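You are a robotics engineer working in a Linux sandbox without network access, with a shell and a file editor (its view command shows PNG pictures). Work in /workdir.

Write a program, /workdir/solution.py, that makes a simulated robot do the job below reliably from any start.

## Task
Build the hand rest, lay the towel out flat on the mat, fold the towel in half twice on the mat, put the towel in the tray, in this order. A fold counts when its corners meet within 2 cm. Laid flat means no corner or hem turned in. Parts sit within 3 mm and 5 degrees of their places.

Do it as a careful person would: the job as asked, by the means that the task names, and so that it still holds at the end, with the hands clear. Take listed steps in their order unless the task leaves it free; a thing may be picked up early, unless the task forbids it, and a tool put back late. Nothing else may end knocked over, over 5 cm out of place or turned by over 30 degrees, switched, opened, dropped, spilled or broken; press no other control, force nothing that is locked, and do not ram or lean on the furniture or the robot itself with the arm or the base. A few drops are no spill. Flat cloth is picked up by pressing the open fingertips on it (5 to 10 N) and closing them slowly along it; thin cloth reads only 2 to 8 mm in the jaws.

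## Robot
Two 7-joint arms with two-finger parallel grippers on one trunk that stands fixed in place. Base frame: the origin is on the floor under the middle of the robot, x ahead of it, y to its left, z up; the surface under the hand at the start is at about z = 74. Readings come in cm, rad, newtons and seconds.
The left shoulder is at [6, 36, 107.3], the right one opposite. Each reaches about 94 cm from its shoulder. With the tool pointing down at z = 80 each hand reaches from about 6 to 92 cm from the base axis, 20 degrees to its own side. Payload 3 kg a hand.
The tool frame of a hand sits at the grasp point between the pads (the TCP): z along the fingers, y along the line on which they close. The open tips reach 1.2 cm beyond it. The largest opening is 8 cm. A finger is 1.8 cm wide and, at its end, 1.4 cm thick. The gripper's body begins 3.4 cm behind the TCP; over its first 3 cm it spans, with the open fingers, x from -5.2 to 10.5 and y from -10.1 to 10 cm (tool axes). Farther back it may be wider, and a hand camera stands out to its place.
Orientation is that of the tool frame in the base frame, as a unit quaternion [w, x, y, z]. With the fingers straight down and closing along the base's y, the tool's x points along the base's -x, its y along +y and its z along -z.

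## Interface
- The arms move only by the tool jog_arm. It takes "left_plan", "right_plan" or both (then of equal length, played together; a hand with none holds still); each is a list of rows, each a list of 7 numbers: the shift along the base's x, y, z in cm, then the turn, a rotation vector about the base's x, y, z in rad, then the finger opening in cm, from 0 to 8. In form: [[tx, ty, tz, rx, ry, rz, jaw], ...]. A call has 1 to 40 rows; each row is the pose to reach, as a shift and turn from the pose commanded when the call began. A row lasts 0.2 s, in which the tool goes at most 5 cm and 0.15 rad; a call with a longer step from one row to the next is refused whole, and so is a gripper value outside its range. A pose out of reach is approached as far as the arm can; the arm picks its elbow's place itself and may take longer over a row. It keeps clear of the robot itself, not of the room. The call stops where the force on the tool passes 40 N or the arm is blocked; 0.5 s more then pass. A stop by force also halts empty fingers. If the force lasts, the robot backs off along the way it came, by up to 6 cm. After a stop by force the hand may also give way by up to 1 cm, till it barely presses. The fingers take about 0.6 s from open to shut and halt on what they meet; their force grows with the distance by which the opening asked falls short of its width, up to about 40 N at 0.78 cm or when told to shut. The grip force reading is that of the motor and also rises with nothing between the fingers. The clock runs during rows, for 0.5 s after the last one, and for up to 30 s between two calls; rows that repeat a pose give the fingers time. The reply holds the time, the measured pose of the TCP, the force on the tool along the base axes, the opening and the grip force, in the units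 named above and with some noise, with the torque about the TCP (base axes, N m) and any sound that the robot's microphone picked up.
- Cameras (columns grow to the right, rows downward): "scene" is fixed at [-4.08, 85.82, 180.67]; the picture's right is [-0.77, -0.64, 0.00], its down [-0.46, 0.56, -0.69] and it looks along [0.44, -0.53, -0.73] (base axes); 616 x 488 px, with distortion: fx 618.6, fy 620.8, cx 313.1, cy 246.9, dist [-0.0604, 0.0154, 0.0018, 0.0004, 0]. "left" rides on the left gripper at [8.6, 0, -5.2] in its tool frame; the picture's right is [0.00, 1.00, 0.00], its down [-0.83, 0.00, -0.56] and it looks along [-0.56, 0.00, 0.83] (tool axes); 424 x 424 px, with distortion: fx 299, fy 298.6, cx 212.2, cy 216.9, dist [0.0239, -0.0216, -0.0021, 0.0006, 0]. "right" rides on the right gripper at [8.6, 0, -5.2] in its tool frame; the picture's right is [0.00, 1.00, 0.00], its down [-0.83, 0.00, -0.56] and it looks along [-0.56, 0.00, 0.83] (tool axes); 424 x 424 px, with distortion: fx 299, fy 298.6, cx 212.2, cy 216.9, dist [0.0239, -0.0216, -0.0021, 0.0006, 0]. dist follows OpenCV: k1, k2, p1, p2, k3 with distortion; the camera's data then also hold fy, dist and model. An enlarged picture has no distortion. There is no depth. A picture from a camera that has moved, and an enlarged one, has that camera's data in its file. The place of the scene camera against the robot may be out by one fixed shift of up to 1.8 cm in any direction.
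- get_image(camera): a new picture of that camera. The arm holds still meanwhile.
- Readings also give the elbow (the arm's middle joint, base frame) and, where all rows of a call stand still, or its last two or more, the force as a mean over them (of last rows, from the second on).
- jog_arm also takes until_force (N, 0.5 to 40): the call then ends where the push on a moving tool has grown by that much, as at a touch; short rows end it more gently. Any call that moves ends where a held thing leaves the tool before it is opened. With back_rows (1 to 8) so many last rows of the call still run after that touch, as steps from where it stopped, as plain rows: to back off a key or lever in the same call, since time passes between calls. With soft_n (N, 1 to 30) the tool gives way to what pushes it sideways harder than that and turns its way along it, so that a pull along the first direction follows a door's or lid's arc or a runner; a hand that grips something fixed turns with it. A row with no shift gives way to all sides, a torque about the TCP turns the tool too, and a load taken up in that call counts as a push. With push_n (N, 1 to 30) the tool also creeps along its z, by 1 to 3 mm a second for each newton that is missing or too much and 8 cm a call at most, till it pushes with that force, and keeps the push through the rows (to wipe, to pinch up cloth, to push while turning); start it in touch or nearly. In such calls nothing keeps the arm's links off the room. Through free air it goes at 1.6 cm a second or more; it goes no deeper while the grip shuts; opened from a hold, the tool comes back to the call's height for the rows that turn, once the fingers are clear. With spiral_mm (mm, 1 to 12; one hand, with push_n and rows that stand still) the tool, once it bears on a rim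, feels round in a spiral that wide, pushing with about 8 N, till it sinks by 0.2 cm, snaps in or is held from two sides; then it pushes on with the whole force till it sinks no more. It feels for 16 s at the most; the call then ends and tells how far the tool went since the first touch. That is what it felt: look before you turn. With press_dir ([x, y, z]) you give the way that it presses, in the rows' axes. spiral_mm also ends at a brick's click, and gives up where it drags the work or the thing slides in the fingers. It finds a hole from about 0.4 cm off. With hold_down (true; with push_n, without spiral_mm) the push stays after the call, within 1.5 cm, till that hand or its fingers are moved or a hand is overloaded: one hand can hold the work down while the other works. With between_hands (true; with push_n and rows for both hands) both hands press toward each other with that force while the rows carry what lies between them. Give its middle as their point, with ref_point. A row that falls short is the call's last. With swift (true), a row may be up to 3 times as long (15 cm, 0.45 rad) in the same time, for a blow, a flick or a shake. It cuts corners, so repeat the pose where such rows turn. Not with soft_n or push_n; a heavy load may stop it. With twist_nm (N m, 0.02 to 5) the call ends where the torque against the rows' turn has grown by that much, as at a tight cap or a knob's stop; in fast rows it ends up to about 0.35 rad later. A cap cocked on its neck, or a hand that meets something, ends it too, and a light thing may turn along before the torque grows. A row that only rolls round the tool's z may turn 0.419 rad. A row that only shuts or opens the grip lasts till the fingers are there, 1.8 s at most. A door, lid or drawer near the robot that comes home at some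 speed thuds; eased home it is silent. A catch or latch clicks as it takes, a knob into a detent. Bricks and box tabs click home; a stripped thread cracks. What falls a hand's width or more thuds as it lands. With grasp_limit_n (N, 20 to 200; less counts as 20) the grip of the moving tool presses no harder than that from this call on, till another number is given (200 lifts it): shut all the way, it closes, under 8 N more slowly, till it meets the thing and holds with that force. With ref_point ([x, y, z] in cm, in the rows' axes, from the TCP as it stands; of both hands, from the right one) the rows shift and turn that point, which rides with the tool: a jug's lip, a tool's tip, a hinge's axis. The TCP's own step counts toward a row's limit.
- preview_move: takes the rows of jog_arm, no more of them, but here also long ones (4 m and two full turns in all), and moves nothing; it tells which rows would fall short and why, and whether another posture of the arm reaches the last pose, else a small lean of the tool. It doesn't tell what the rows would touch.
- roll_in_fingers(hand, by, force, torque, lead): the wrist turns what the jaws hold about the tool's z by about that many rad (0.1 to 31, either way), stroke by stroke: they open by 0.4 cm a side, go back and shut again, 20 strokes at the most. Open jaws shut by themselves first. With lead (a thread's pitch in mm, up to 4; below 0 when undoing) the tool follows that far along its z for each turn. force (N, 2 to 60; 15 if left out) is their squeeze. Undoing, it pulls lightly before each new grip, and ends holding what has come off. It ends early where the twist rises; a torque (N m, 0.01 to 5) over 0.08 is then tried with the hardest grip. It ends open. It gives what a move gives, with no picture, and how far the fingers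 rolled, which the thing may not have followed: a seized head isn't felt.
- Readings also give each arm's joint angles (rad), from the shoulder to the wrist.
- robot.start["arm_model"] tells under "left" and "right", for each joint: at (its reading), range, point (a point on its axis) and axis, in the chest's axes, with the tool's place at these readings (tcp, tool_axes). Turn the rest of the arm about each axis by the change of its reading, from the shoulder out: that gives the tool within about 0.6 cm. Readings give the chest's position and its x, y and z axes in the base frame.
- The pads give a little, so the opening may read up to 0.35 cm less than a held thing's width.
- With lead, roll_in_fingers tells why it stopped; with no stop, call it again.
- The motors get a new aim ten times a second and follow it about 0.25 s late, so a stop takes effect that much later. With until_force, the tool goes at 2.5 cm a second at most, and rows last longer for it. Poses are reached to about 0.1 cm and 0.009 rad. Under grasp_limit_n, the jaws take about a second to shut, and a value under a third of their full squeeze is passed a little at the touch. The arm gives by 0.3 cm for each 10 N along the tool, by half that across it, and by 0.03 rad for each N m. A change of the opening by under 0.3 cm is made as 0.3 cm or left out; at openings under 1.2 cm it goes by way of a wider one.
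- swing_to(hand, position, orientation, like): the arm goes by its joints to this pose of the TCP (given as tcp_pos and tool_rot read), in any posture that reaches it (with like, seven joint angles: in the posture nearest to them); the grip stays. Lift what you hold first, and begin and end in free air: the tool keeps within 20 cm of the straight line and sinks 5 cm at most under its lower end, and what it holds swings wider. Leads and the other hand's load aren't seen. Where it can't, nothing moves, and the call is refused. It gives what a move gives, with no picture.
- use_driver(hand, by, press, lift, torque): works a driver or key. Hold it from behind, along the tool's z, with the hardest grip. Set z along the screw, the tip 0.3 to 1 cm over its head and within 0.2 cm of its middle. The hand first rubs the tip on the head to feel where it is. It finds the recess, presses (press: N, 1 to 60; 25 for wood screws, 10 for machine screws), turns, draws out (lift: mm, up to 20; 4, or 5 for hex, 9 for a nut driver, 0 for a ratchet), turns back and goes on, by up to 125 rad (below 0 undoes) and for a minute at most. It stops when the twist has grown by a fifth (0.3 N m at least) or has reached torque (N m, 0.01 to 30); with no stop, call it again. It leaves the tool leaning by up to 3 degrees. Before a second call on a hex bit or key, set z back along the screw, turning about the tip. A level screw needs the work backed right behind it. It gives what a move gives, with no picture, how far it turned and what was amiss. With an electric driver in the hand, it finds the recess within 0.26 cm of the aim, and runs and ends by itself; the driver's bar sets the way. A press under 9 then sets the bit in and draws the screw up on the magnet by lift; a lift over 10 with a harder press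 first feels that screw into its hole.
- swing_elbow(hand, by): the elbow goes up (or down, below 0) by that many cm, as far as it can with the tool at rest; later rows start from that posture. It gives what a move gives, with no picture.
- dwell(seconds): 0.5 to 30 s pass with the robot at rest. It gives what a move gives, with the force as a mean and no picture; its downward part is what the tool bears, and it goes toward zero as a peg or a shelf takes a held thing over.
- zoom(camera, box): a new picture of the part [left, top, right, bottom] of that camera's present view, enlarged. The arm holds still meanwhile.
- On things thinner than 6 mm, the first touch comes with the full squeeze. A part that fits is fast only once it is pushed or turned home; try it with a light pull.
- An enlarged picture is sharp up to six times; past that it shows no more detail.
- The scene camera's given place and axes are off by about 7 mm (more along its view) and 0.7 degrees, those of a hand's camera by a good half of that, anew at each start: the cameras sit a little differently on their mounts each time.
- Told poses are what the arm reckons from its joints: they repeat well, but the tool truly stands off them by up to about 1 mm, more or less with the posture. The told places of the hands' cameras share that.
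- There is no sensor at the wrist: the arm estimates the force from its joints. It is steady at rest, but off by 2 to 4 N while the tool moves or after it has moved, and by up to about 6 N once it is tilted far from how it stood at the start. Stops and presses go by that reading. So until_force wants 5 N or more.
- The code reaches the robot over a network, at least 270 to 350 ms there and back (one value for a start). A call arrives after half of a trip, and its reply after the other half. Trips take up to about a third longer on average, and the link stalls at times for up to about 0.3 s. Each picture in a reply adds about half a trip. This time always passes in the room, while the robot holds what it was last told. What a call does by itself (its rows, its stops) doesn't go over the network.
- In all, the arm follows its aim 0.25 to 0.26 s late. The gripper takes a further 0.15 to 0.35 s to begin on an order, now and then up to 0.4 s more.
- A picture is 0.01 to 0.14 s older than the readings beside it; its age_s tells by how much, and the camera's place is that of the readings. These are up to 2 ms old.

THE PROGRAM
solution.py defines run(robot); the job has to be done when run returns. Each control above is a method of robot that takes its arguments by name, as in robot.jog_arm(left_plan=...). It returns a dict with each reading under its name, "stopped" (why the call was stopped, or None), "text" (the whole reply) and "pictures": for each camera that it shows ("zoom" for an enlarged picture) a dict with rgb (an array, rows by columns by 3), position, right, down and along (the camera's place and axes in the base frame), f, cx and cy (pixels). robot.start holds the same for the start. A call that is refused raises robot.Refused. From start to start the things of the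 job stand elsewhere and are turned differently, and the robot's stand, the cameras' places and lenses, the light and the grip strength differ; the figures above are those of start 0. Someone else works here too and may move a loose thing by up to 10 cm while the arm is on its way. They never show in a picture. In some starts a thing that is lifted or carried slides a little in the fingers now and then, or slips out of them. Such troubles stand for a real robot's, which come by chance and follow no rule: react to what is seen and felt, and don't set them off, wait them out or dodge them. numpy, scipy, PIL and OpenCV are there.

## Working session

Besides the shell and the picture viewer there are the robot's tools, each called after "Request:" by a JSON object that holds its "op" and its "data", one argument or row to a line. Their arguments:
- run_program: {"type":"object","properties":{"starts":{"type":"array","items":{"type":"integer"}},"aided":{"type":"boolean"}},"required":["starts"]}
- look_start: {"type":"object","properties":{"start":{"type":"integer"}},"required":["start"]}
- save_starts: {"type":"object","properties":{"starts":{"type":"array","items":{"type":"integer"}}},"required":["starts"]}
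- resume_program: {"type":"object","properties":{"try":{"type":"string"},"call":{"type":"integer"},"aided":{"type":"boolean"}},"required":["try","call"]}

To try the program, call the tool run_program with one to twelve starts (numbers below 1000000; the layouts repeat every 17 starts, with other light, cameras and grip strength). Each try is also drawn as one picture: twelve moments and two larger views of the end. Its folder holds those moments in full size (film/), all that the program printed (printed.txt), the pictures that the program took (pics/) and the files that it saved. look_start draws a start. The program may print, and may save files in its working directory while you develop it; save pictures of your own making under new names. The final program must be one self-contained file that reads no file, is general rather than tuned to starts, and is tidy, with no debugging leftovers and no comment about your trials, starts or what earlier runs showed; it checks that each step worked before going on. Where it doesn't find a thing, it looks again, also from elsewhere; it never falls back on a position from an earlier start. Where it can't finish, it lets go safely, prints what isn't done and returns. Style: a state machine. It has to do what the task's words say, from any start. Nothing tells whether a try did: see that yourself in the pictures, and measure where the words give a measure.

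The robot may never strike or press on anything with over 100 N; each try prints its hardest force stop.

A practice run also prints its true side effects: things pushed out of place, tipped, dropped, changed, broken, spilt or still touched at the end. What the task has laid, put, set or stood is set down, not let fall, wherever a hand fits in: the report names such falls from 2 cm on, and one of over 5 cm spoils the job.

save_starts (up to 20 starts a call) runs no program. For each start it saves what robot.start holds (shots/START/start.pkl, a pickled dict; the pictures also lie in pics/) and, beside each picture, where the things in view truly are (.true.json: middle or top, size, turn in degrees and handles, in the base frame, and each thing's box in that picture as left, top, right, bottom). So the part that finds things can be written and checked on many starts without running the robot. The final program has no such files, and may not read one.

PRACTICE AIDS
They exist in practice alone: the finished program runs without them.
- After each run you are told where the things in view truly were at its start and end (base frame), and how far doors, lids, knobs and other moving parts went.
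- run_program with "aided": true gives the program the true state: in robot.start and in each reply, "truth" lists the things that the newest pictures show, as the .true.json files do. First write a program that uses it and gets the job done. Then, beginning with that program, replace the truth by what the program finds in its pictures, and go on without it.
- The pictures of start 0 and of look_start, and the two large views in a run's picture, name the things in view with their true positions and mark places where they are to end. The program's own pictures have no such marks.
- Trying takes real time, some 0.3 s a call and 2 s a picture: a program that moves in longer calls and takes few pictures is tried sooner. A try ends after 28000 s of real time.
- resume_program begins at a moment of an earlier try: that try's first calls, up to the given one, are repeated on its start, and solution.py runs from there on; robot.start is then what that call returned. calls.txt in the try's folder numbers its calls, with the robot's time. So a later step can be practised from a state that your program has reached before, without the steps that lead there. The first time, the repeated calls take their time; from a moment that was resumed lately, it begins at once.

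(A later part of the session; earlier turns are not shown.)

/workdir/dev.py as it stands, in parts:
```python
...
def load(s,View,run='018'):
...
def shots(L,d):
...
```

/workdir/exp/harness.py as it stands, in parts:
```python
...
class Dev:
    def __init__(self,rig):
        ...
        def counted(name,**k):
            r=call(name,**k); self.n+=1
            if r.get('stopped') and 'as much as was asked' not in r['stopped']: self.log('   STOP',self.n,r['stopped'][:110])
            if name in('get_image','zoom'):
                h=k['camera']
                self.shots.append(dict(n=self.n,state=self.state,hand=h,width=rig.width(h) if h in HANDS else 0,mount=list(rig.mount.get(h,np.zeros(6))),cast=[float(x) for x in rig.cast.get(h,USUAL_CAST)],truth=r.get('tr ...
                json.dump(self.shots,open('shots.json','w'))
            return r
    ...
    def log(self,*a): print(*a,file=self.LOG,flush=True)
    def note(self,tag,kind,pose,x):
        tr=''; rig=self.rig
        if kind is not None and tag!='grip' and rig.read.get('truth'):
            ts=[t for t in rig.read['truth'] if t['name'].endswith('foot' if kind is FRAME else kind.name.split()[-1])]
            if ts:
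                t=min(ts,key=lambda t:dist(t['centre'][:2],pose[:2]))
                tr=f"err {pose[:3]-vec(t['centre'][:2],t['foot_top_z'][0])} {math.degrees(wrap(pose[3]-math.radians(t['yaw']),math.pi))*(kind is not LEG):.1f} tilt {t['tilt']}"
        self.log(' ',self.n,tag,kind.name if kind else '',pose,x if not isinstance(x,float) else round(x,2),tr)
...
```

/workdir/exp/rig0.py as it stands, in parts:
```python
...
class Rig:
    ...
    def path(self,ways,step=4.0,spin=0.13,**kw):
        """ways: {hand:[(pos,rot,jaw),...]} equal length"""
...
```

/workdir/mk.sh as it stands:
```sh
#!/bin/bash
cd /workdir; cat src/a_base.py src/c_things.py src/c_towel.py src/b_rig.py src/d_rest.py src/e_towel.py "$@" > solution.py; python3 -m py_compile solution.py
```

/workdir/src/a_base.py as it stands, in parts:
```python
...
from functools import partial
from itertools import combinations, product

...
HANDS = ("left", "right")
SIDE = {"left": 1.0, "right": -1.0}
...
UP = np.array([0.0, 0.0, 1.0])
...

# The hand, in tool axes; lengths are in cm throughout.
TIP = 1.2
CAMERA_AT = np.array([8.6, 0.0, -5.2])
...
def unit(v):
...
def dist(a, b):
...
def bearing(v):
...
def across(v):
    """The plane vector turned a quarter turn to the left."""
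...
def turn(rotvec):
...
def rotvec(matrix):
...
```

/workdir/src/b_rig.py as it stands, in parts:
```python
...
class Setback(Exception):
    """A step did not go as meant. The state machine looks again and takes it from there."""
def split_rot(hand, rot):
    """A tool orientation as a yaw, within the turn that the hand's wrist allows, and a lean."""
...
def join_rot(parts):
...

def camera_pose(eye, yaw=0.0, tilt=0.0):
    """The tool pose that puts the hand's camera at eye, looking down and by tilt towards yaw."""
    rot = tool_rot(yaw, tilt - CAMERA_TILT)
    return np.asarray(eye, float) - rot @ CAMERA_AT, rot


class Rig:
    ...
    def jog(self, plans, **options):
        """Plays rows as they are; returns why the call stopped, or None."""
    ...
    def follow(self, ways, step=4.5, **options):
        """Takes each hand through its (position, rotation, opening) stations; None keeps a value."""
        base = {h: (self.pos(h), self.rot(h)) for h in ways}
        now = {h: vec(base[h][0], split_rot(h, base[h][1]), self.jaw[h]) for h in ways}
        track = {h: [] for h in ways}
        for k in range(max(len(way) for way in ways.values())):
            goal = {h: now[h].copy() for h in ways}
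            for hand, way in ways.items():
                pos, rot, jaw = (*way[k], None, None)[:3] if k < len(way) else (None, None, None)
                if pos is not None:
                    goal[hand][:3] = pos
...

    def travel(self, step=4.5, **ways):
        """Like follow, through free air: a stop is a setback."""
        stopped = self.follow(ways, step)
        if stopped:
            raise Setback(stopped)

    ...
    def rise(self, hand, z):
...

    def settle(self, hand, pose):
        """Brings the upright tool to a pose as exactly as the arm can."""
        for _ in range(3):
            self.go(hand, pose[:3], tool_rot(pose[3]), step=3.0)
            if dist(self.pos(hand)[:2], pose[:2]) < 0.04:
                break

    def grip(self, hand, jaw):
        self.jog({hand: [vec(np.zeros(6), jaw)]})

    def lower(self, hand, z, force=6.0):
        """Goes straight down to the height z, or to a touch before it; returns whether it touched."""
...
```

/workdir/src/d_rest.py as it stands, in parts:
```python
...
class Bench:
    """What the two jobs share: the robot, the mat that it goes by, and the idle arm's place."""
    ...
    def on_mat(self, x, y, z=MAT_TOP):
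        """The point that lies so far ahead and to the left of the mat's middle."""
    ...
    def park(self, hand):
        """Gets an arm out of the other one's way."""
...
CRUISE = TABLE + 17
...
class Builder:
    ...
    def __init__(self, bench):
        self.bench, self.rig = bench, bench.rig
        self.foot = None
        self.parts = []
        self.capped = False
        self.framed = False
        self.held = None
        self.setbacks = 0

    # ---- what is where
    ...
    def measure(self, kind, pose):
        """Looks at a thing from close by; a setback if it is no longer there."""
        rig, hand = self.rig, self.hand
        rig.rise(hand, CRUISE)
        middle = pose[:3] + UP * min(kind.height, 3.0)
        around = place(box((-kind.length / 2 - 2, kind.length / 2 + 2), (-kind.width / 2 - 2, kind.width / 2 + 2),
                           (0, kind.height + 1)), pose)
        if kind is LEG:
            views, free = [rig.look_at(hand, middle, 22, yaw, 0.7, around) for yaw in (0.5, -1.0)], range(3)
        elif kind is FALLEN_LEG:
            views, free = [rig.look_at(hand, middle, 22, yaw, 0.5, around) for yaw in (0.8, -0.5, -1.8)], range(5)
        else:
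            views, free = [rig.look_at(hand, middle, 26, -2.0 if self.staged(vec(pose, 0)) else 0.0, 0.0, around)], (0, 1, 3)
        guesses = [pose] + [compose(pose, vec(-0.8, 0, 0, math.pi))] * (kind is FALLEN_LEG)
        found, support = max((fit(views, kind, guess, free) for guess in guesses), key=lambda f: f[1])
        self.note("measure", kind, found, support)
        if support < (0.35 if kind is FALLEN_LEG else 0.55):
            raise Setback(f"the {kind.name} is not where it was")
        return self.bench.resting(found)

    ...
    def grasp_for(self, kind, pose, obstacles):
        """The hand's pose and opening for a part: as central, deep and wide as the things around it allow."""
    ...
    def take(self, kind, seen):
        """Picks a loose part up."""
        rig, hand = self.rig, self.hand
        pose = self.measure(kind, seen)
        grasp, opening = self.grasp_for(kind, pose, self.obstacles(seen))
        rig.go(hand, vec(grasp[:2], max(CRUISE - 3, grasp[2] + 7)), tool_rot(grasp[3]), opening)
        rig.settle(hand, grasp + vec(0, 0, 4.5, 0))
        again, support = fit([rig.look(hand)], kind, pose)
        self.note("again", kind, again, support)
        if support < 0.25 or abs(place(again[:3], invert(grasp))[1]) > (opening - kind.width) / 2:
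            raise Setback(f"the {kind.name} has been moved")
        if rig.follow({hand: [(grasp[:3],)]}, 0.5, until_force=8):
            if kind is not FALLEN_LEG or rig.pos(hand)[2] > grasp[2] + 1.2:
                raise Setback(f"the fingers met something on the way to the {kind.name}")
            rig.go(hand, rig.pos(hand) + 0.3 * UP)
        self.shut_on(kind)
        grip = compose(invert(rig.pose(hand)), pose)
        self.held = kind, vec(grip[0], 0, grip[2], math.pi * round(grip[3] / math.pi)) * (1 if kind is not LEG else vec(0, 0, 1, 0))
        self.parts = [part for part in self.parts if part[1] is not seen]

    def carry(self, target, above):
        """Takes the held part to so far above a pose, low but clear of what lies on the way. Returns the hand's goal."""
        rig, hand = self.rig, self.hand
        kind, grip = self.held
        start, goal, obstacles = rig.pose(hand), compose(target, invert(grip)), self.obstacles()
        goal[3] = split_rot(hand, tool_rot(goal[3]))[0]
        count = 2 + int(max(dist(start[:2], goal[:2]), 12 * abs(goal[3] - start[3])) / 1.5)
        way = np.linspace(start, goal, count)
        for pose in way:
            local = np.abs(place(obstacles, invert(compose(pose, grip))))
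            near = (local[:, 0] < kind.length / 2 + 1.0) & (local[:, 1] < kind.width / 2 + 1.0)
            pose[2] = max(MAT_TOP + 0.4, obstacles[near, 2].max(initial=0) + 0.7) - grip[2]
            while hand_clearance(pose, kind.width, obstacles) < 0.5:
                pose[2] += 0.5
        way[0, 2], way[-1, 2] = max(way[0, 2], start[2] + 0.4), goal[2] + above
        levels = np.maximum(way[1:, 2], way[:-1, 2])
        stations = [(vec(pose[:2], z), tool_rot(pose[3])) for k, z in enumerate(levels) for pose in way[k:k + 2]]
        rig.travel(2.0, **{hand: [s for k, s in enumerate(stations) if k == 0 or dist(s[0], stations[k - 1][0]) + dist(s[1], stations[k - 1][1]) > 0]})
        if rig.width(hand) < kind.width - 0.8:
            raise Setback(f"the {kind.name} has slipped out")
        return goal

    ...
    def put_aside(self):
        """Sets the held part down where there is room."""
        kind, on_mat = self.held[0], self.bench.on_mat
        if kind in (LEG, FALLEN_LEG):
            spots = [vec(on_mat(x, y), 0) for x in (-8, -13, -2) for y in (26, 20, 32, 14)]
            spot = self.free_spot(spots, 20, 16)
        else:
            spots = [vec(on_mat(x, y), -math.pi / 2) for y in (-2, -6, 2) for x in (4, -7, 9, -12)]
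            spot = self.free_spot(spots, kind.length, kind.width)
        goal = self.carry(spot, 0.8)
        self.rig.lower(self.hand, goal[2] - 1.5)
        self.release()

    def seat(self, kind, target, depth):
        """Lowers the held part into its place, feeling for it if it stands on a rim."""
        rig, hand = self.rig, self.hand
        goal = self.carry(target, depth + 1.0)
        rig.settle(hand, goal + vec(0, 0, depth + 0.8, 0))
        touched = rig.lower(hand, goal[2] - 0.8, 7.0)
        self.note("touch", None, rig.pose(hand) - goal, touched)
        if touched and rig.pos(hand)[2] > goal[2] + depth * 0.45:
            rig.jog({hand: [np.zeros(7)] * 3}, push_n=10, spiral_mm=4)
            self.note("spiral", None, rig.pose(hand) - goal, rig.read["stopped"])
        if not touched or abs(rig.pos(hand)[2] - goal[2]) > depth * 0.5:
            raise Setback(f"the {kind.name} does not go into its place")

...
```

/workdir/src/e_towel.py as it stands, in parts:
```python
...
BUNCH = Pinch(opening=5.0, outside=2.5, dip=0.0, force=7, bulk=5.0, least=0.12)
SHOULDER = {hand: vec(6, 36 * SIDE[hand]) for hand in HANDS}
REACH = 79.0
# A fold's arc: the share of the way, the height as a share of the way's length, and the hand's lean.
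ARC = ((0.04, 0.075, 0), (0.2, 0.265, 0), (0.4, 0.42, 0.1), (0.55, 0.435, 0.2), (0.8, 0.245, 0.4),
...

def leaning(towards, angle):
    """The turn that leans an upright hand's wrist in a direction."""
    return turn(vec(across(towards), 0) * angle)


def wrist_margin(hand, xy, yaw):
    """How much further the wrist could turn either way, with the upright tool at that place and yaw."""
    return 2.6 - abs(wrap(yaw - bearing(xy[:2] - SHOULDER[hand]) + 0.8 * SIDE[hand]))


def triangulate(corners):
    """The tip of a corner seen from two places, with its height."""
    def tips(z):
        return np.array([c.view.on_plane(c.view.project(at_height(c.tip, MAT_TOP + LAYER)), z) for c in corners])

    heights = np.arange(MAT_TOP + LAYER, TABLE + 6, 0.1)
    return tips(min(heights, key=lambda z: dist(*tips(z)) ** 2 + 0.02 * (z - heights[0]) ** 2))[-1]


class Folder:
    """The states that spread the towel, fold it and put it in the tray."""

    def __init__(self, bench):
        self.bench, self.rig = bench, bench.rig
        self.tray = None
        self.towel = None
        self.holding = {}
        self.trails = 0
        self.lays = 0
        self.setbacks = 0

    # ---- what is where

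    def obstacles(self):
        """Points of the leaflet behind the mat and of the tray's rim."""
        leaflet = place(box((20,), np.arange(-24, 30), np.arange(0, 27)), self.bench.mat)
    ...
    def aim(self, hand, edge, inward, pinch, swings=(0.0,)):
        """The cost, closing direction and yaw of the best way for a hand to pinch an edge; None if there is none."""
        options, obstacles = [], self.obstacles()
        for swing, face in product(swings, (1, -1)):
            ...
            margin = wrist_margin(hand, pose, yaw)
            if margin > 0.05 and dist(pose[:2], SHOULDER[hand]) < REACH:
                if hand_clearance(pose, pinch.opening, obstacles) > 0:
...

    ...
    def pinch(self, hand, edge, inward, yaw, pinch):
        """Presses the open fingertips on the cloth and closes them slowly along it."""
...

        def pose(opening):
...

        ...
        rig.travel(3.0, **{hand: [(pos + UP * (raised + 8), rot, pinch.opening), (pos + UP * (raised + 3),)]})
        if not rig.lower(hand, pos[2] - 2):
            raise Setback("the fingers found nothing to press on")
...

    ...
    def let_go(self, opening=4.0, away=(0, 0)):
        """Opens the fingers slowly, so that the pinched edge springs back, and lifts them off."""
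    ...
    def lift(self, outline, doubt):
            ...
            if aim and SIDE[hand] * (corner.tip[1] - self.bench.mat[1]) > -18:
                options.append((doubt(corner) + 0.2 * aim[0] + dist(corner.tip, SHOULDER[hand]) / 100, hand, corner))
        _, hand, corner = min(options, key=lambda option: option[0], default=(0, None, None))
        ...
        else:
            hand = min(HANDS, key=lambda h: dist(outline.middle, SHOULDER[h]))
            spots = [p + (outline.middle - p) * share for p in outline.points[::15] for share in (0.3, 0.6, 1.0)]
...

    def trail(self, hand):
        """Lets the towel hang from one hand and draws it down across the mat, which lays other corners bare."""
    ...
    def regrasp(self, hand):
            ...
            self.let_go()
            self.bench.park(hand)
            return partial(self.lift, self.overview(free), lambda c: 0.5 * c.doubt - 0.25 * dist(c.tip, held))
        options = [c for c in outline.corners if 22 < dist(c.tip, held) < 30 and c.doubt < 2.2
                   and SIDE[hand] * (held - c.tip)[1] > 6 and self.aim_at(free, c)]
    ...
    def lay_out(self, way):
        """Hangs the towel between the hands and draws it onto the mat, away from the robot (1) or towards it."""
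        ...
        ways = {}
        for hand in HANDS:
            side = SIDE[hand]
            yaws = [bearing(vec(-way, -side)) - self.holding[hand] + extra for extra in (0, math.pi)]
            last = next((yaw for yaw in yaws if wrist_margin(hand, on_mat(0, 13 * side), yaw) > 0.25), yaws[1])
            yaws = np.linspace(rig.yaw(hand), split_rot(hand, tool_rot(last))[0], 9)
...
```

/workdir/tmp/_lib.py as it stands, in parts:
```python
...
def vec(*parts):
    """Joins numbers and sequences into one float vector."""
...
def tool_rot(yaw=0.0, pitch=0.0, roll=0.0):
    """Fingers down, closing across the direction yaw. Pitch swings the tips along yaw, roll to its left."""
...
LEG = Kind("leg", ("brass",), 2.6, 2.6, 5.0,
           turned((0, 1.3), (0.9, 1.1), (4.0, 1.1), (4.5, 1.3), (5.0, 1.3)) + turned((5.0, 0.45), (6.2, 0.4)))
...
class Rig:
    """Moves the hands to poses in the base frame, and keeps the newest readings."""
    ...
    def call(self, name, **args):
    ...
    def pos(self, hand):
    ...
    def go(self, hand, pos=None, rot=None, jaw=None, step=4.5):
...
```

Request:
{"op": "run_program", "data": {
  "starts": [0,2,11],
  "aided": true
}}

```text
start 0: the program crashed; ended at 400 s after 199 calls; force stops 0; side effects: none; picture: runs/022_start0/film.png
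truly, at the start (base frame, cm): hand rest foot middle [67.7, 39.2, 75.4], turned 112.0 degrees; hand rest leg middle [37.1, 35.9, 77.1], turned -129.0 degrees; hand rest leg middle [49.1, 50.5, 77.1], turned -24.0 degrees; hand rest cradle middle [46.1, 36.1, 75.3], turned 99.0 degrees; hand rest cushion middle [55.4, 37.7, 75.5], turned -90.0 degrees; towel middle [73.8, -25.1, 76.2], its own corners [[65.0, -31.0, 74.7], [72.4, -21.8, 74.3], [71.6, -10.2, 75.7], [85.7, -30.1, 74.8]], 34% lying open; mat top [53.5, 7.4, 74.2], turned 90.0 degrees; tray top [45.8, -25.0, 74.4], turned -93.0 degrees; tray middle [45.8, -25.0, 75.1], turned -93.0 degrees
truly, at the end (base frame, cm): hand rest foot middle [62.4, 45.5, 75.4], turned 18.0 degrees; hand rest leg middle [68.9, 47.6, 78.5], turned 139.0 degrees; hand rest leg middle [56.0, 43.4, 78.5], turned -118.0 degrees; hand rest cradle middle [62.4, 45.4, 81.7], turned -162.0 degrees; hand rest cushion middle [62.4, 45.5, 83.7], turned 18.0 degrees; towel middle [73.8, -25.1, 76.2], its own corners [[65.0, -31.0, 74.7], [72.4, -21.8, 74.3], [71.6, -10.2, 75.7], [85.7, -30.1, 74.8]], 34% lying open; mat top [53.5, 7.4, 74.2], turned 90.0 degrees; tray top [45.8, -25.0, 74.4], turned -93.0 degrees; tray middle [45.8, -25.0, 75.1], turned -93.0 degrees
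truly, parts that move: light switch rocker turns from -7 (shut) to 7 (open) degrees: 7 at the start, 7 to 7 on the way, 7 at the end
end None 186 372.1 289
Traceback (most recent call last):
  File "solution.py", line 1475, in run
    drive(D,f,f.begin,5,28)
    ~~~~~^^^^^^^^^^^^^^^^^^
  File "solution.py", line 1466, in drive
    try: state=state()
               ~~~~~^^
  File "solution.py", line 1228, in begin
    self.find_tray()
    ~~~~~~~~~~~~~~^^
  File "solution.py", line 1127, in find_tray
    self.note("found", TRAY, self.tray, "")
    ~~~~~~~~~^^^^^^^^^^^^^^^^^^^^^^^^^^^^^^
  File "solution.py", line 1460, in tnote
    else: self.note(tag,thing,pose if pose is not None else '',x)
          ~~~~~~~~~^^^^^^^^^^^^^^^^^^^^^^^^^^^^^^^^^^^^^^^^^^^^^^
  File "solution.py", line 1443, in note
    t=min(ts,key=lambda t:dist(t['centre'][:2],pose[:2]))
  File "solution.py", line 1443, in <lambda>
    t=min(ts,key=lambda t:dist(t['centre'][:2],pose[:2]))
                               ~^^^^^^^^^^
KeyError: 'centre'

start 2: the program crashed; ended at 421 s after 237 calls; force stops 0; side effects: none; picture: runs/022_start2/film.png
truly, at the start (base frame, cm): hand rest foot middle [59.9, 25.1, 75.4], turned -85.0 degrees; hand rest leg middle [29.7, 30.1, 77.1], turned -113.0 degrees; hand rest leg middle [32.2, 13.2, 77.1], turned -89.0 degrees; hand rest cradle middle [39.5, 26.4, 75.3], turned 110.0 degrees; hand rest cushion middle [51.1, 25.9, 75.5], turned -90.0 degrees; towel middle [69.6, -41.5, 76.1], its own corners [[63.6, -51.1, 77.2], [67.3, -39.6, 74.3], [63.7, -37.3, 74.5], [76.0, -46.3, 77.4]], 27% lying open; mat top [48.5, -7.6, 74.2], turned 90.0 degrees; tray top [41.7, -38.3, 74.4], turned -96.0 degrees; tray middle [41.7, -38.3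, 75.1], turned -96.0 degrees; hand rest leaflet middle [79.3, 1.2, 87.3], turned -86.0 degrees
truly, at the end (base frame, cm): hand rest foot middle [60.0, 25.1, 75.4], turned -84.0 degrees; hand rest leg middle [29.7, 30.1, 77.1], turned -113.0 degrees; hand rest leg middle [60.7, 18.3, 78.5], turned -89.0 degrees; hand rest cradle middle [41.6, -9.8, 75.5], turned -90.0 degrees; hand rest cushion middle [52.7, -9.5, 75.7], turned 91.0 degrees; towel middle [69.6, -41.5, 76.1], its own corners [[63.6, -51.1, 77.2], [67.3, -39.6, 74.3], [63.7, -37.3, 74.5], [76.0, -46.3, 77.4]], 27% lying open; mat top [48.5, -7.6, 74.2], turned 90.0 degrees; tray top [41.7, -38.3, 74.4], turned -96.0 degrees; tray middle [41.7, -38.3, 75.1], turned -96.0 degrees
SETBACK 113 the leg is not between the fingers
SETBACK 140 the leg is not between the fingers
SETBACK 167 the leg is not between the fingers
SETBACK 194 the leg is not between the fingers
SETBACK 221 the leg is not between the fingers
end UNFINISHED 223 394.0 294
Traceback (most recent call last):
  File "solution.py", line 1475, in run
    drive(D,f,f.begin,5,28)
    ~~~~~^^^^^^^^^^^^^^^^^^
  File "solution.py", line 1466, in drive
    try: state=state()
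               ~~~~~^^
  File "solution.py", line 1228, in begin
    self.find_tray()
    ~~~~~~~~~~~~~~^^
  File "solution.py", line 1127, in find_tray
    self.note("found", TRAY, self.tray, "")
    ~~~~~~~~~^^^^^^^^^^^^^^^^^^^^^^^^^^^^^^
  File "solution.py", line 1460, in tnote
    else: self.note(tag,thing,pose if pose is not None else '',x)
          ~~~~~~~~~^^^^^^^^^^^^^^^^^^^^^^^^^^^^^^^^^^^^^^^^^^^^^^
  File "solution.py", line 1443, in note
    t=min(ts,key=lambda t:dist(t['centre'][:2],pose[:2]))
  File "solution.py", line 1443, in <lambda>
    t=min(ts,key=lambda t:dist(t['centre'][:2],pose[:2]))
                               ~^^^^^^^^^^
KeyError: 'centre'

start 11: the program crashed; ended at 432 s after 223 calls; force stops 0; side effects: none; picture: runs/022_start11/film.png
truly, at the start (base frame, cm): hand rest foot middle [67.3, 19.7, 75.5], turned -72.0 degrees; hand rest leg middle [64.0, 37.8, 77.1], turned 37.0 degrees; hand rest leg middle [38.4, 20.8, 77.1], turned 20.0 degrees; hand rest cradle middle [46.2, 27.9, 75.3], turned -89.0 degrees; hand rest cushion middle [53.2, 28.0, 75.5], turned -88.0 degrees; towel middle [70.5, -35.3, 76.2], its own corners [[66.9, -44.3, 74.3], [71.1, -31.7, 74.3], [63.2, -32.6, 75.6], [84.1, -31.7, 74.3]], 30% lying open; mat top [53.5, -2.6, 74.2], turned 90.0 degrees; tray top [46.5, -34.5, 74.4], turned -94.0 degrees; tray middle [46.5, -34.5, 75.1], turned -94.0 degrees
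truly, at the end (base frame, cm): hand rest foot middle [62.3, 35.3, 75.4], turned -162.0 degrees; hand rest leg middle [55.9, 33.1, 78.5], turned -51.0 degrees; hand rest leg middle [68.7, 37.4, 78.5], turned -69.0 degrees; hand rest cradle middle [62.3, 35.3, 81.7], turned 19.0 degrees; hand rest cushion middle [62.4, 35.2, 83.7], turned 19.0 degrees; towel middle [70.5, -35.3, 76.2], its own corners [[66.9, -44.3, 74.3], [71.1, -31.7, 74.3], [63.2, -32.6, 75.6], [84.1, -31.7, 74.3]], 30% lying open; mat top [53.5, -2.6, 74.2], turned 90.0 degrees; tray top [46.5, -34.5, 74.4], turned -94.0 degrees; tray middle [46.5, -34.5, 75.1], turned -94.0 degrees
truly, parts that move: light switch rocker turns from -7 (shut) to 7 (open) degrees: 7 at the start, 7 to 7 on the way, 7 at the end; door lever turns from 0 (shut) to 40 (open) degrees: -0 at the start, -0 to -0 on the way, -0 at the end
SETBACK 169 the cushion has been moved
end None 210 404.4 323
Traceback (most recent call last):
  File "solution.py", line 1475, in run
    drive(D,f,f.begin,5,28)
    ~~~~~^^^^^^^^^^^^^^^^^^
  File "solution.py", line 1466, in drive
    try: state=state()
               ~~~~~^^
  File "solution.py", line 1228, in begin
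    self.find_tray()
    ~~~~~~~~~~~~~~^^
  File "solution.py", line 1127, in find_tray
    self.note("found", TRAY, self.tray, "")
    ~~~~~~~~~^^^^^^^^^^^^^^^^^^^^^^^^^^^^^^
  File "solution.py", line 1460, in tnote
    else: self.note(tag,thing,pose if pose is not None else '',x)
          ~~~~~~~~~^^^^^^^^^^^^^^^^^^^^^^^^^^^^^^^^^^^^^^^^^^^^^^
  File "solution.py", line 1443, in note
    t=min(ts,key=lambda t:dist(t['centre'][:2],pose[:2]))
  File "solution.py", line 1443, in <lambda>
    t=min(ts,key=lambda t:dist(t['centre'][:2],pose[:2]))
                               ~^^^^^^^^^^
KeyError: 'centre'
```

```bash
cd /workdir && sed -i "s/if t\['name'\].endswith('foot' if kind is FRAME else kind.name.split()\[-1\])\]/if 'centre' in t and t['name'].endswith('foot' if kind is FRAME else kind.name.split()[-1])]/" exp/harness.py && grep -A22 "^survey 9" runs/022_start2/log.txt | head -40; sed -n 108,115p runs/022_start2/calls.txt | cut -c1-300; grep -h leaflet runs/022_start2/shots.json | python3 -c "
import sys,json
for s in json.load(sys.stdin):
    for t in s['truth'] or []:
        if 'leaflet' in t['name']: print(t); sys.exit()"
```

```text
108 210.4 s jog_arm
109 211.4 s jog_arm
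110 211.8 s get_image
111 213.0 s jog_arm
112 215.0 s jog_arm
113 216.6 s jog_arm
114 217.8 s jog_arm
115 219.2 s jog_arm
{'name': 'hand rest leaflet', 'centre': [79.3, 1.2, 87.3], 'size': [42.0, 19.3, 26.5], 'yaw': -86.0, 'tilt': 0, 'foot_top_z': [74.0, 100.5]}
```

```bash
cd /workdir && grep -n -B3 -A1 "SETBACK 113" runs/022_start2/log.txt | cut -c1-200; grep "grip leg" runs/022_start2/log.txt; python3 - <<'EOF'
import json
S=json.load(open('runs/022_start2/shots.json'))
for s in S:
    if 104<=s['n']<=111: print(s['n'],s['read']['left_tcp_pos'],s['read']['left_tool_rot'],s['width'])
EOF
ls runs/022_start2/pics | grep png | sed -n 28,42p | tr '\n' ' '
```

```text
44-  105 measure leg [29.61 29.82 74.41  0.    0.  ] 0.82 err [-0.09 -0.28  0.41] -0.0 tilt 0
45-  110 again leg [29.76 29.94 74.    0.    0.  ] 0.76 err [ 0.06 -0.16  0.  ] -0.0 tilt 0
46-  112 grip leg [0. 0. 0.] 0.0 
47:SETBACK 113 the leg is not between the fingers
48-recover 113 216.6
  82 grip leg [0. 0. 0.] 2.51 
  112 grip leg [0. 0. 0.] 0.0 
  139 grip leg [0. 0. 0.] 0.0 
  166 grip leg [0. 0. 0.] 0.0 
  193 grip leg [0. 0. 0.] 0.0 
  220 grip leg [0. 0. 0.] 0.0 
105 [31.61, 27.14, 90.04] [-0.004, -0.21, 0.978, -0.002] 4.02
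110 [31.62, 27.14, 90.04] [-0.004, -0.21, 0.978, -0.002] 4.43
085_left.png 088_left.png 090_left.png 093_zoom.png 095_zoom.png 097_zoom.png 101_left.png 114_left.png 116_left.png 119_left.png 121_left.png 123_left.png 126_zoom.png 128_zoom.png 130_zoom.png 
```

```bash
cd /workdir && cat > exp/p1.py <<'EOF'
def run(robot):
    rig=Rig(robot); h='left'
    np.set_printoptions(precision=2,suppress=True,linewidth=250)
    def st(tag): print(tag,rig.pose(h),rig.read[h+'_joint angles'],rig.read[h+'_elbow'],rig.read.get('stopped'))
    st('start')
    for j in robot.start.get('arm_model',{}).get(h,{}).get('joints',[]): print(j['range'],end='')
    rig.go(h,vec(29.6,29.8,82.5),tool_rot(0.4)); st('go'); print(rig.read['text'][:400])
    r=rig.call('preview_move',left_plan=[[*(vec(29.6,29.8,78)-rig.pos(h)),0,0,0,4]]); print(r['text'][:600])
    rig.go(h,vec(40,30,95),tool_rot(0))
    for p in [(29.6,29.8,78),(29.6,29.8,90),(29.6,36,78),(29.6,20,78),(33,30,78),(33,36,90)]:
      for yaw in (0,-1.2):
        r=rig.call('preview_move',left_plan=[[*(vec(p)-rig.pos(h)),0,0,yaw,4]]); print(p,yaw,r['text'][:260].replace('\n',' '))
EOF
./mk.sh exp/p1.py
```

```text
(no output)
```

Request:
{"op": "resume_program", "data": {
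  "try": "022_start2",
  "call": 106
}}

```text
start 2: the program ran to its end; ended at 215 s after 15 calls; force stops 0; side effects: none; picture: runs/023_start2/film.png
truly, at the start (base frame, cm): hand rest foot middle [59.9, 25.1, 75.4], turned -85.0 degrees; hand rest leg middle [29.7, 30.1, 77.1], turned -113.0 degrees; hand rest leg middle [32.2, 13.2, 77.1], turned -89.0 degrees; hand rest cradle middle [39.5, 26.4, 75.3], turned 110.0 degrees; hand rest cushion middle [51.1, 25.9, 75.5], turned -90.0 degrees; towel middle [69.6, -41.5, 76.1], its own corners [[63.6, -51.1, 77.2], [67.3, -39.6, 74.3], [63.7, -37.3, 74.5], [76.0, -46.3, 77.4]], 27% lying open; mat top [48.5, -7.6, 74.2], turned 90.0 degrees; tray top [41.7, -38.3, 74.4], turned -96.0 degrees; tray middle [41.7, -38.3, 75.1], turned -96.0 degrees; hand rest leaflet middle [79.3, 1.2, 87.3], turned -86.0 degrees
truly, at the end (base frame, cm): hand rest foot middle [60.0, 25.1, 75.4], turned -84.0 degrees; hand rest cradle middle [41.6, -9.8, 75.5], turned -90.0 degrees; hand rest cushion middle [52.7, -9.5, 75.7], turned 91.0 degrees; towel middle [69.6, -41.5, 76.1], its own corners [[63.6, -51.1, 77.2], [67.3, -39.6, 74.3], [63.7, -37.3, 74.5], [76.0, -46.3, 77.4]], 27% lying open; tray top [41.7, -38.3, 74.4], turned -96.0 degrees; tray middle [41.7, -38.3, 75.1], turned -96.0 degrees
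start [31.64 27.13 90.04  0.42] [1.134, -0.887, -1.115, 3.032, -1.03, 0.939, 1.428] [3.3, 59.3, 130.1] None
go [31.64 27.13 90.04  0.42] [1.134, -0.887, -1.115, 3.032, -1.03, 0.939, 1.428] [3.3, 59.3, 130.1] None
time_s: 208.8
left_tcp_pos: [31.64, 27.13, 90.04]
left_tool_rot: [-0.004, -0.21, 0.978, -0.002]
left_wrist_force: [-2.3, 1.4, -0.4]
left_ft_torque: [-0.14, -0.31, -0.03]
left_gripper_width: 4.02
left_grip_force: 0.1
left_joint angles: [1.134, -0.887, -1.115, 3.032, -1.03, 0.939, 1.428]
left_elbow: [3.3, 59.3, 130.1]
left hand out of reach, approached as far as the arm can: row 1 (row 1: the arm wo
left hand would fall short: row 1 (row 1: the arm would meet the robot's body; short by 12.5 cm and 0.0 rad; another posture of the arm reaches the last pose)
(29.6, 29.8, 78) 0 every row is in reach
(29.6, 29.8, 78) -1.2 every row is in reach
(29.6, 29.8, 90) 0 left hand would fall short: row 1 (row 1: joint 4 at its end (1 is at the shoulder); short by 1.4 cm and 0.0 rad; another posture of the arm reaches the last pose)
(29.6, 29.8, 90) -1.2 left hand would fall short: row 1 (row 1: the arm would meet the robot's body; short by 1.3 cm and 0.14 rad; another posture of the arm reaches the last pose)
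(29.6, 36, 78) 0 every row is in reach
(29.6, 36, 78) -1.2 every row is in reach
(29.6, 20, 78) 0 left hand would fall short: row 1 (row 1: joint 4 at its end (1 is at the shoulder); short by 3.8 cm and 0.0 rad; another posture of the arm reaches the last pose)
(29.6, 20, 78) -1.2 left hand would fall short: row 1 (row 1: joint 4 at its end (1 is at the shoulder); short by 3.6 cm and 0.209 rad; another posture of the arm reaches the last pose)
(33, 30, 78) 0 left hand would fall short: row 1 (row 1: joint 4 at its end (1 is at the shoulder); short by 3.5 cm and 0.0 rad; another posture of the arm reaches the last pose)
(33, 30, 78) -1.2 left hand would fall short: row 1 (row 1: joint 4 at its end (1 is at the shoulder); short by 2.8 cm and 0.192 rad; another posture of the arm reaches the last pose)
(33, 36, 90) 0 every row is in reach
(33, 36, 90) -1.2 every row is in reach
```

```bash
cd /workdir && python3 - <<'EOF'
import pickle,json,glob
import numpy as np
s=pickle.load(open('shots/0/start.pkl','rb'))
print(json.dumps(s['arm_model']['left'])[:1500])
for k in range(17):
    for f in glob.glob(f'shots/{k}/pics/*.true.json'):
        m=[t['top'][:2] for t in json.load(open(f)) if t['name']=='mat'] if isinstance(json.load(open(f)),list) else [t['top'][:2] for t in json.load(open(f))['things'] if t['name']=='mat']
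        if m: print(k,m[0],end='; '); break
EOF
```

```text
{"at": [0.00192, -0.36547, 0.07749, 2.65517, 0.0356, 0.85155, 0.05009], "range": [[-2.86234, 2.86234], [-1.72788, 1.72788], [-2.86234, 2.86234], [0.10472, 3.03687], [-2.86234, 2.86234], [-0.57596, 3.12414], [-3.64774, 2.07694]], "point": [[6.0, 36.0, 0.0], [6.0, 36.0, 0.0], [-5.29, 36.02, 29.51], [2.39, 35.37, 32.45], [36.64, 33.35, 13.35], [36.64, 33.35, 13.35], [45.43, 32.91, 2.64]], "axis": [[0.0, 0.0, -1.0], [0.002, 1.0, 0.0], [0.3574, -0.0007, -0.934], [0.0742, 0.9969, 0.0277], [-0.7511, 0.0376, 0.6591], [0.0508, 0.9987, 0.0008], [0.0002, -0.0008, 1.0]], "slides": [false, false, false, false, false, false, false], "tcp": [45.43, 32.92, -7.36], "tool_axes": [[-1.0, 0.0007, 0.0002], [0.0007, 1.0, 0.0008], [-0.0002, 0.0008, -1.0]]}
0 [53.5, 7.4]; 1 [53.5, -2.6]; 2 [48.5, -7.6]; 3 [53.5, 7.4]; 4 [53.5, 7.4]; 5 [53.5, 7.4]; 6 [48.5, -12.6]; 7 [53.5, -7.6]; 8 [48.5, -7.6]; 9 [48.5, -7.6]; 10 [53.5, 7.4]; 11 [53.5, -2.6]; 12 [53.5, -2.6]; 13 [53.5, 7.4]; 14 [53.5, 7.4]; 15 [53.5, -7.6]; 16 [53.5, -2.6]; 
```

```bash
cd /workdir && python3 - <<'EOF'
s=open('src/b_rig.py').read()
s=s.replace('''def camera_pose(''','''def leaning(towards, angle):
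    """The turn that leans an upright hand's wrist in a direction."""
    return turn(vec(across(towards), 0) * angle)


def stretch(hand, pos, rot):
    """How far from the shoulder the wrist joint has to be for a tool pose."""
    to_shoulder = SHOULDER[hand] - (pos - WRIST_BEHIND * rot[:, 2])
    along = to_shoulder @ rot[:, 2]
    return math.hypot(along, np.linalg.norm(to_shoulder - along * rot[:, 2]) - WRIST_ASIDE)


def eased(hand, row):
    """A row of position, orientation and opening, with the tool leaning as far as the arm needs to get there."""
    pos, rot = row[:3], join_rot(row[3:7])
    outward = unit((pos - SHOULDER[hand])[:2]) * (1 if stretch(hand, pos, rot) < np.mean(STRETCH) else -1)
    for angle in np.arange(0, 1.0, 0.02):
        leant = leaning(outward, angle) @ rot
        if STRETCH[0] < stretch(hand, pos, leant) < STRETCH[1]:
            return vec(pos, split_rot(hand, leant), row[7]) if angle else row
    return row


def subdivided(track, step):
    """Steps along a track of rows for one or two hands, none of them longer than the arms accept."""
    rows = [track[0]]
    for goal in track[1:]:
        change = goal - rows[-1]
        longest = max(np.linalg.norm(change[:, :3], axis=1).max() / step,
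                      np.linalg.norm(change[:, 3:7], axis=1).max() / 0.13)
        rows += list(np.linspace(rows[-1], goal, max(1, math.ceil(longest - 0.01)) + 1)[1:])
    return rows


def camera_pose(''')
a=s.index("        base = {h: (self.pos(h), self.rot(h)) for h in ways}")
b=s.index("    def travel(")
s=s[:a]+'''        track = [np.array([vec(self.pos(h), split_rot(h, self.rot(h)), self.jaw[h]) for h in ways])]
        for stations in zip_longest(*ways.values(), fillvalue=()):
            track.append(track[-1].copy())
            for hand, row, station in zip(ways, track[-1], stations):
                pos, rot, jaw = (*station, None, None, None)[:3]
                row[:3] = row[:3] if pos is None else pos
                row[3:7] = row[3:7] if rot is None else split_rot(hand, rot)
                row[7] = row[7] if jaw is None else jaw
        track = subdivided(track, step)
        track = subdivided(track[:1] + [np.array([*map(eased, ways, rows)]) for rows in track[1:]], step)
        for first in range(0, len(track) - 1, 40):
            plans = {}
            for hand, (base, *rows) in zip(ways, np.swapaxes(track[first:first + 41], 0, 1)):
                plans[hand] = [vec(row[:3] - base[:3], rotvec(join_rot(row[3:7]) @ join_rot(base[3:7]).T), row[7])
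                               for row in rows]
            stopped = self.jog(plans, **options)
            if stopped:
                return stopped
        return None

'''+s[b:]
a=s.index("    def settle(")
b=s.index("    def grip(")
s=s[:a]+'''    def settle(self, hand, pos, rot):
        """Brings the tool to a pose as exactly as the arm can."""
        for _ in range(3):
            self.go(hand, pos, rot, step=3.0)
            if dist(self.pos(hand)[:2], pos[:2]) < 0.04:
                break
        self.expect(hand, pos, rot)

    def expect(self, hand, pos, rot):
        if dist(self.pos(hand), pos) > 0.5 or np.linalg.norm(rotvec(self.rot(hand) @ rot.T)) > 0.1:
            raise Setback(f"the {hand} arm falls short")

    def unwind(self, hand):
        """Gives an arm its plain posture again, with the tool where it is."""
        pos = self.pos(hand)
        swing = bearing(pos - SHOULDER[hand])
        self.call("swing_to", hand=hand, position=pos.tolist(), orientation=list(self.read[hand + "_tool_rot"]),
                  like=[-swing, -0.4, 0.0, 2.6, 0.0, 0.9, self.yaw(hand) - swing])

'''+s[b:]
open('src/b_rig.py','w').write(s)

s=open('src/a_base.py').read()
s=s.replace("from itertools import combinations, product","from itertools import product, zip_longest")
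s=s.replace('''# The hand, in tool axes; lengths are in cm throughout.
''','''# The arm, and the hand in tool axes; lengths are in cm throughout.
SHOULDER = {hand: np.array([6.0, 36.0 * side, 107.3]) for hand, side in SIDE.items()}
STRETCH = (22.5, 70.5)
WRIST_BEHIND, WRIST_ASIDE = 20.7, 8.8
''')
open('src/a_base.py','w').write(s)

s=open('src/d_rest.py').read()
s=s.replace("        self.held = None\n        self.setbacks = 0","        self.held = None\n        self.pitch = 0.0\n        self.setbacks = 0")
s=s.replace("        if kind is LEG:\n            ways = [(0.0, yaw) for yaw in np.arange(-1.5, 0.8, 0.25)]","        if kind is LEG:\n            yaws = np.arange(-1.5, 0.8, 0.25)\n            outward = bearing(pose[:3] - SHOULDER[self.hand])\n            ways = [(0.0, yaw) for yaw in yaws if not self.pitch or abs(yaw - outward) < 0.55]")
s=s.replace('''        """Picks a loose part up."""''','''        """Picks a loose part up; a leg close to the shoulder with the wrist leaning away from it."""''')
s=s.replace("        grasp, opening = self.grasp_for(","        self.pitch = -0.45 if kind is LEG and dist(pose[:2], SHOULDER[hand][:2]) < 32 else 0.0\n        grasp, opening = self.grasp_for(")
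s=s.replace("tool_rot(grasp[3]), opening)\n        rig.settle(hand, grasp + vec(0, 0, 4.5, 0))","tool_rot(grasp[3], self.pitch), opening)\n        rig.settle(hand, grasp[:3] + 4.5 * UP, tool_rot(grasp[3], self.pitch))")
s=s.replace("stations = [(vec(pose[:2], z), tool_rot(pose[3])) for","stations = [(vec(pose[:2], z), tool_rot(pose[3], self.pitch)) for")
s=s.replace("rig.settle(hand, goal + vec(0, 0, depth + 0.8, 0))","rig.settle(hand, goal[:3] + (depth + 0.8) * UP, tool_rot(goal[3], self.pitch))")
s=s.replace("push_n=10, spiral_mm=4)","push_n=10, spiral_mm=4, press_dir=[0, 0, -1])")
s=s.replace("for x in (-8, -13, -2) for y in (26, 20, 32, 14)]","for x in (-7, -2, -11) for y in (26, 20, 32, 14)]")
s=s.replace('''        rig.rise(hand, CRUISE)
        rig.go(hand, jaw=8.0)
        return self.survey''','''        self.bench.park(hand)
        rig.unwind(hand)
        return self.survey''')
open('src/d_rest.py','w').write(s)

s=open('src/e_towel.py').read()
a=s.index("def leaning("); b=s.index("def wrist_margin(")
s=s[:a]+s[b:]
s=s.replace('''SHOULDER = {hand: vec(6, 36 * SIDE[hand]) for hand in HANDS}
REACH = 79.0
''','')
s=s.replace("bearing(xy[:2] - SHOULDER[hand])","bearing(xy[:2] - SHOULDER[hand][:2])")
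s=s.replace("if margin > 0.05 and dist(pose[:2], SHOULDER[hand]) < REACH:","if margin > 0.05 and STRETCH[0] - 0.5 < stretch(hand, pose[:3], tool_rot(yaw)) < STRETCH[1] - 0.5:")
s=s.replace("dist(corner.tip, SHOULDER[hand])","dist(corner.tip, SHOULDER[hand][:2])").replace("dist(outline.middle, SHOULDER[h])","dist(outline.middle, SHOULDER[h][:2])")
s=s.replace('''        if not rig.lower(hand, pos[2] - 2):''','''        if dist(rig.pos(hand)[:2], pos[:2]) > 0.5:
            raise Setback(f"the {hand} arm falls short")
        if not rig.follow({hand: [(pos - 2 * UP, rot)]}, 0.4, until_force=6):''')
s=s.replace('''        for hand in HANDS:
            rig.rise(hand, CRUISE)
        return self.look_over''','''        for hand in HANDS:
            self.bench.park(hand)
            rig.unwind(hand)
        return self.look_over''')
open('src/e_towel.py','w').write(s)
s=open('exp/harness.py').read()
s=s.replace("            if name in('get_image','zoom'):","""            for line in r.get('text','').split('\\n'):
                if 'out of reach' in line: self.log('   SHORT',self.n,line[:4],line[55:200])
            if name in('get_image','zoom'):""")
open('exp/harness.py','w').write(s)
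EOF
grep -n "def rise" -A3 src/b_rig.py; python3 - <<'EOF'
import pickle
s=pickle.load(open('/workdir/shots/0/start.pkl','rb'))
print(s['right_joint angles'],s['right_tcp_pos'],s['arm_model']['right']['axis'][0],s['arm_model']['right']['axis'][6],s['arm_model']['right']['range'][6])
EOF
```

```text
142:    def rise(self, hand, z):
143-        if self.pos(hand)[2] < z - 0.3:
144-            self.go(hand, vec(self.pos(hand)[:2], z), step=3.0)
145-
[0.377, -0.098, 0.091, 2.206, 0.009, 1.033, 0.461] [51.59, -12.82, 106.26] [0.0, 0.0, 1.0] [0.0001, -0.0015, -1.0] [-3.64774, 2.07694]
```

```bash
cd /workdir && python3 - <<'EOF'
s=open('src/b_rig.py').read()
s=s.replace("like=[-swing, -0.4, 0.0, 2.6, 0.0, 0.9, self.yaw(hand) - swing])","like=[-side * swing, -0.4, 0.0, 2.6, 0.0, 0.9, side * (self.yaw(hand) - swing)])").replace("        pos = self.pos(hand)\n        swing =","        pos, side = self.pos(hand), SIDE[hand]\n        swing =")
open('src/b_rig.py','w').write(s)
EOF
./mk.sh exp/harness.py exp/t_all.py && cat > tmp/fake.py <<'EOF'
# dry run of the motion code against a perfect kinematic stub
import sys,pickle; sys.path.insert(0,'/workdir')
import numpy as np, solution as L
from scipy.spatial.transform import Rotation as R
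class Robot:
    class Refused(Exception): pass
    def __init__(s): s.start=pickle.load(open('/workdir/shots/6/start.pkl','rb')); s.r=dict(s.start); s.rows=0
    def jog_arm(s,**k):
        for h in L.HANDS:
            p=k.get(h+'_plan')
            if not p: continue
            p=np.array(p); assert len(p)<=40; s.rows+=len(p); prev=np.zeros(7)
            for r in p:
                assert L.dist(r[:3],prev[:3])<5 and np.linalg.norm(L.rotvec(L.turn(r[3:6])@L.turn(prev[3:6]).T))<0.15,(r,prev); prev=r
            w,x,y,z=s.r[h+'_tool_rot']; q=(R.from_rotvec(p[-1,3:6])*R.from_quat([x,y,z,w])).as_quat()
            s.r[h+'_tool_rot']=[q[3],*q[:3]]; s.r[h+'_tcp_pos']=list(s.r[h+'_tcp_pos']+p[-1,:3]); s.r[h+'_gripper_width']=max(p[-1,6],0.9)
        s.r['stopped']='touch' if k.get('until_force') and len(k)==2 else None; return dict(s.r)
np.set_printoptions(precision=2,suppress=True)
for mat in ((48.5,-12.6),(53.5,7.4)):
    rb=Robot(); b=L.Bench(rb); b.mat=L.vec(mat,74,0); f=L.Folder(b); f.tray=L.vec(b.on_mat(-7,-31,74),0); rig=b.rig
    for h in L.HANDS:
      for k in range(3):
        b.park('left'); b.park('right'); f.pinch(h,b.on_mat(3,0),L.vec(0,1),0.0,L.ONE_LAYER); n=rb.rows; f.trail(h); print(h,rb.rows-n,rig.pos(h),L.split_rot(h,rig.rot(h)),round(L.stretch(h,rig.pos(h),rig.rot(h)),1)); f.let_go()
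    for way in (1,-1):
        for h in L.HANDS:
            s=L.SIDE[h]; inw=L.unit(L.vec(-way,-s)); a=f.aim(h,b.on_mat(14.7*way-1.2,14.7*s),inw,L.ONE_LAYER,(0.0,-0.35,0.35,-0.7,0.7)); print(h,way,a)
            f.pinch(h,b.on_mat(14.7*way-1.2,14.7*s),a[1],a[2],L.ONE_LAYER)
        f.lay_out(way); print([(rig.pos(h),L.split_rot(h,rig.rot(h))) for h in L.HANDS])
EOF
python3 tmp/fake.py
```

```text
left 52 [31.5  4.4 80.5] [-0.77 -0.01 -0.5   0.  ] 26.3
left 63 [31.5  4.4 80.5] [-2.34  0.5  -0.01  0.  ] 26.3
left 52 [31.5  4.4 80.5] [ 0.6  -0.49 -0.09  0.  ] 26.3
right 51 [ 31.5 -29.6  80.5] [0.69 0.31 0.07 0.  ] 22.8
right 62 [ 31.5 -29.6  80.5] [ 2.26  0.07 -0.31  0.  ] 22.8
right 51 [ 31.5 -29.6  80.5] [-0.68 -0.01  0.32  0.  ] 22.8
left 1 (0.0, array([-0.71, -0.71]), -0.7853981633974483)
right 1 (0.0, array([-0.71,  0.71]), 0.7853981633974483)
[(array([60.5,  0.7, 89.5]), array([-0.79,  0.  ,  0.  ,  0.  ])), (array([ 60.5, -25.9,  89.5]), array([ 0.79,  0.  , -0.  ,  0.  ]))]
left -1 (0.18763069983864583, array([ 0.71, -0.71]), 0.7853981633974483)
right -1 (0.0, array([0.71, 0.71]), -0.7853981633974483)
[(array([34.1,  0.7, 89.5]), array([0.79, 0.  , 0.  , 0.  ])), (array([ 34.1, -25.9,  89.5]), array([-0.79, -0.05,  0.03,  0.  ]))]
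left 52 [36.5 24.4 80.5] [-0.74 -0.13 -0.2   0.  ] 22.6
left 63 [36.5 24.4 80.5] [-2.31  0.2  -0.13  0.  ] 22.6
left 52 [36.5 24.4 80.5] [ 0.63 -0.23  0.09  0.  ] 22.6
right 51 [36.5 -9.6 80.5] [ 0.77  0.01 -0.5   0.  ] 26.1
right 62 [36.5 -9.6 80.5] [ 2.34 -0.5  -0.01  0.  ] 26.1
right 51 [36.5 -9.6 80.5] [-0.6   0.49 -0.09  0.  ] 26.1
left 1 (0.0, array([-0.71, -0.71]), -0.7853981633974483)
right 1 (0.0, array([-0.71,  0.71]), 0.7853981633974483)
[(array([65.5, 20.7, 89.5]), array([-0.79, -0.  , -0.  ,  0.  ])), (array([65.5, -5.9, 89.5]), array([0.79, 0.  , 0.  , 0.  ]))]
left -1 (0.0, array([ 0.71, -0.71]), 0.7853981633974483)
right -1 (0.02405398372226547, array([0.71, 0.71]), -0.7853981633974483)
[(array([39.1, 20.7, 89.5]), array([ 0.79, -0.  , -0.  ,  0.  ])), (array([39.1, -5.9, 89.5]), array([-0.79,  0.  ,  0.  ,  0.  ]))]
```

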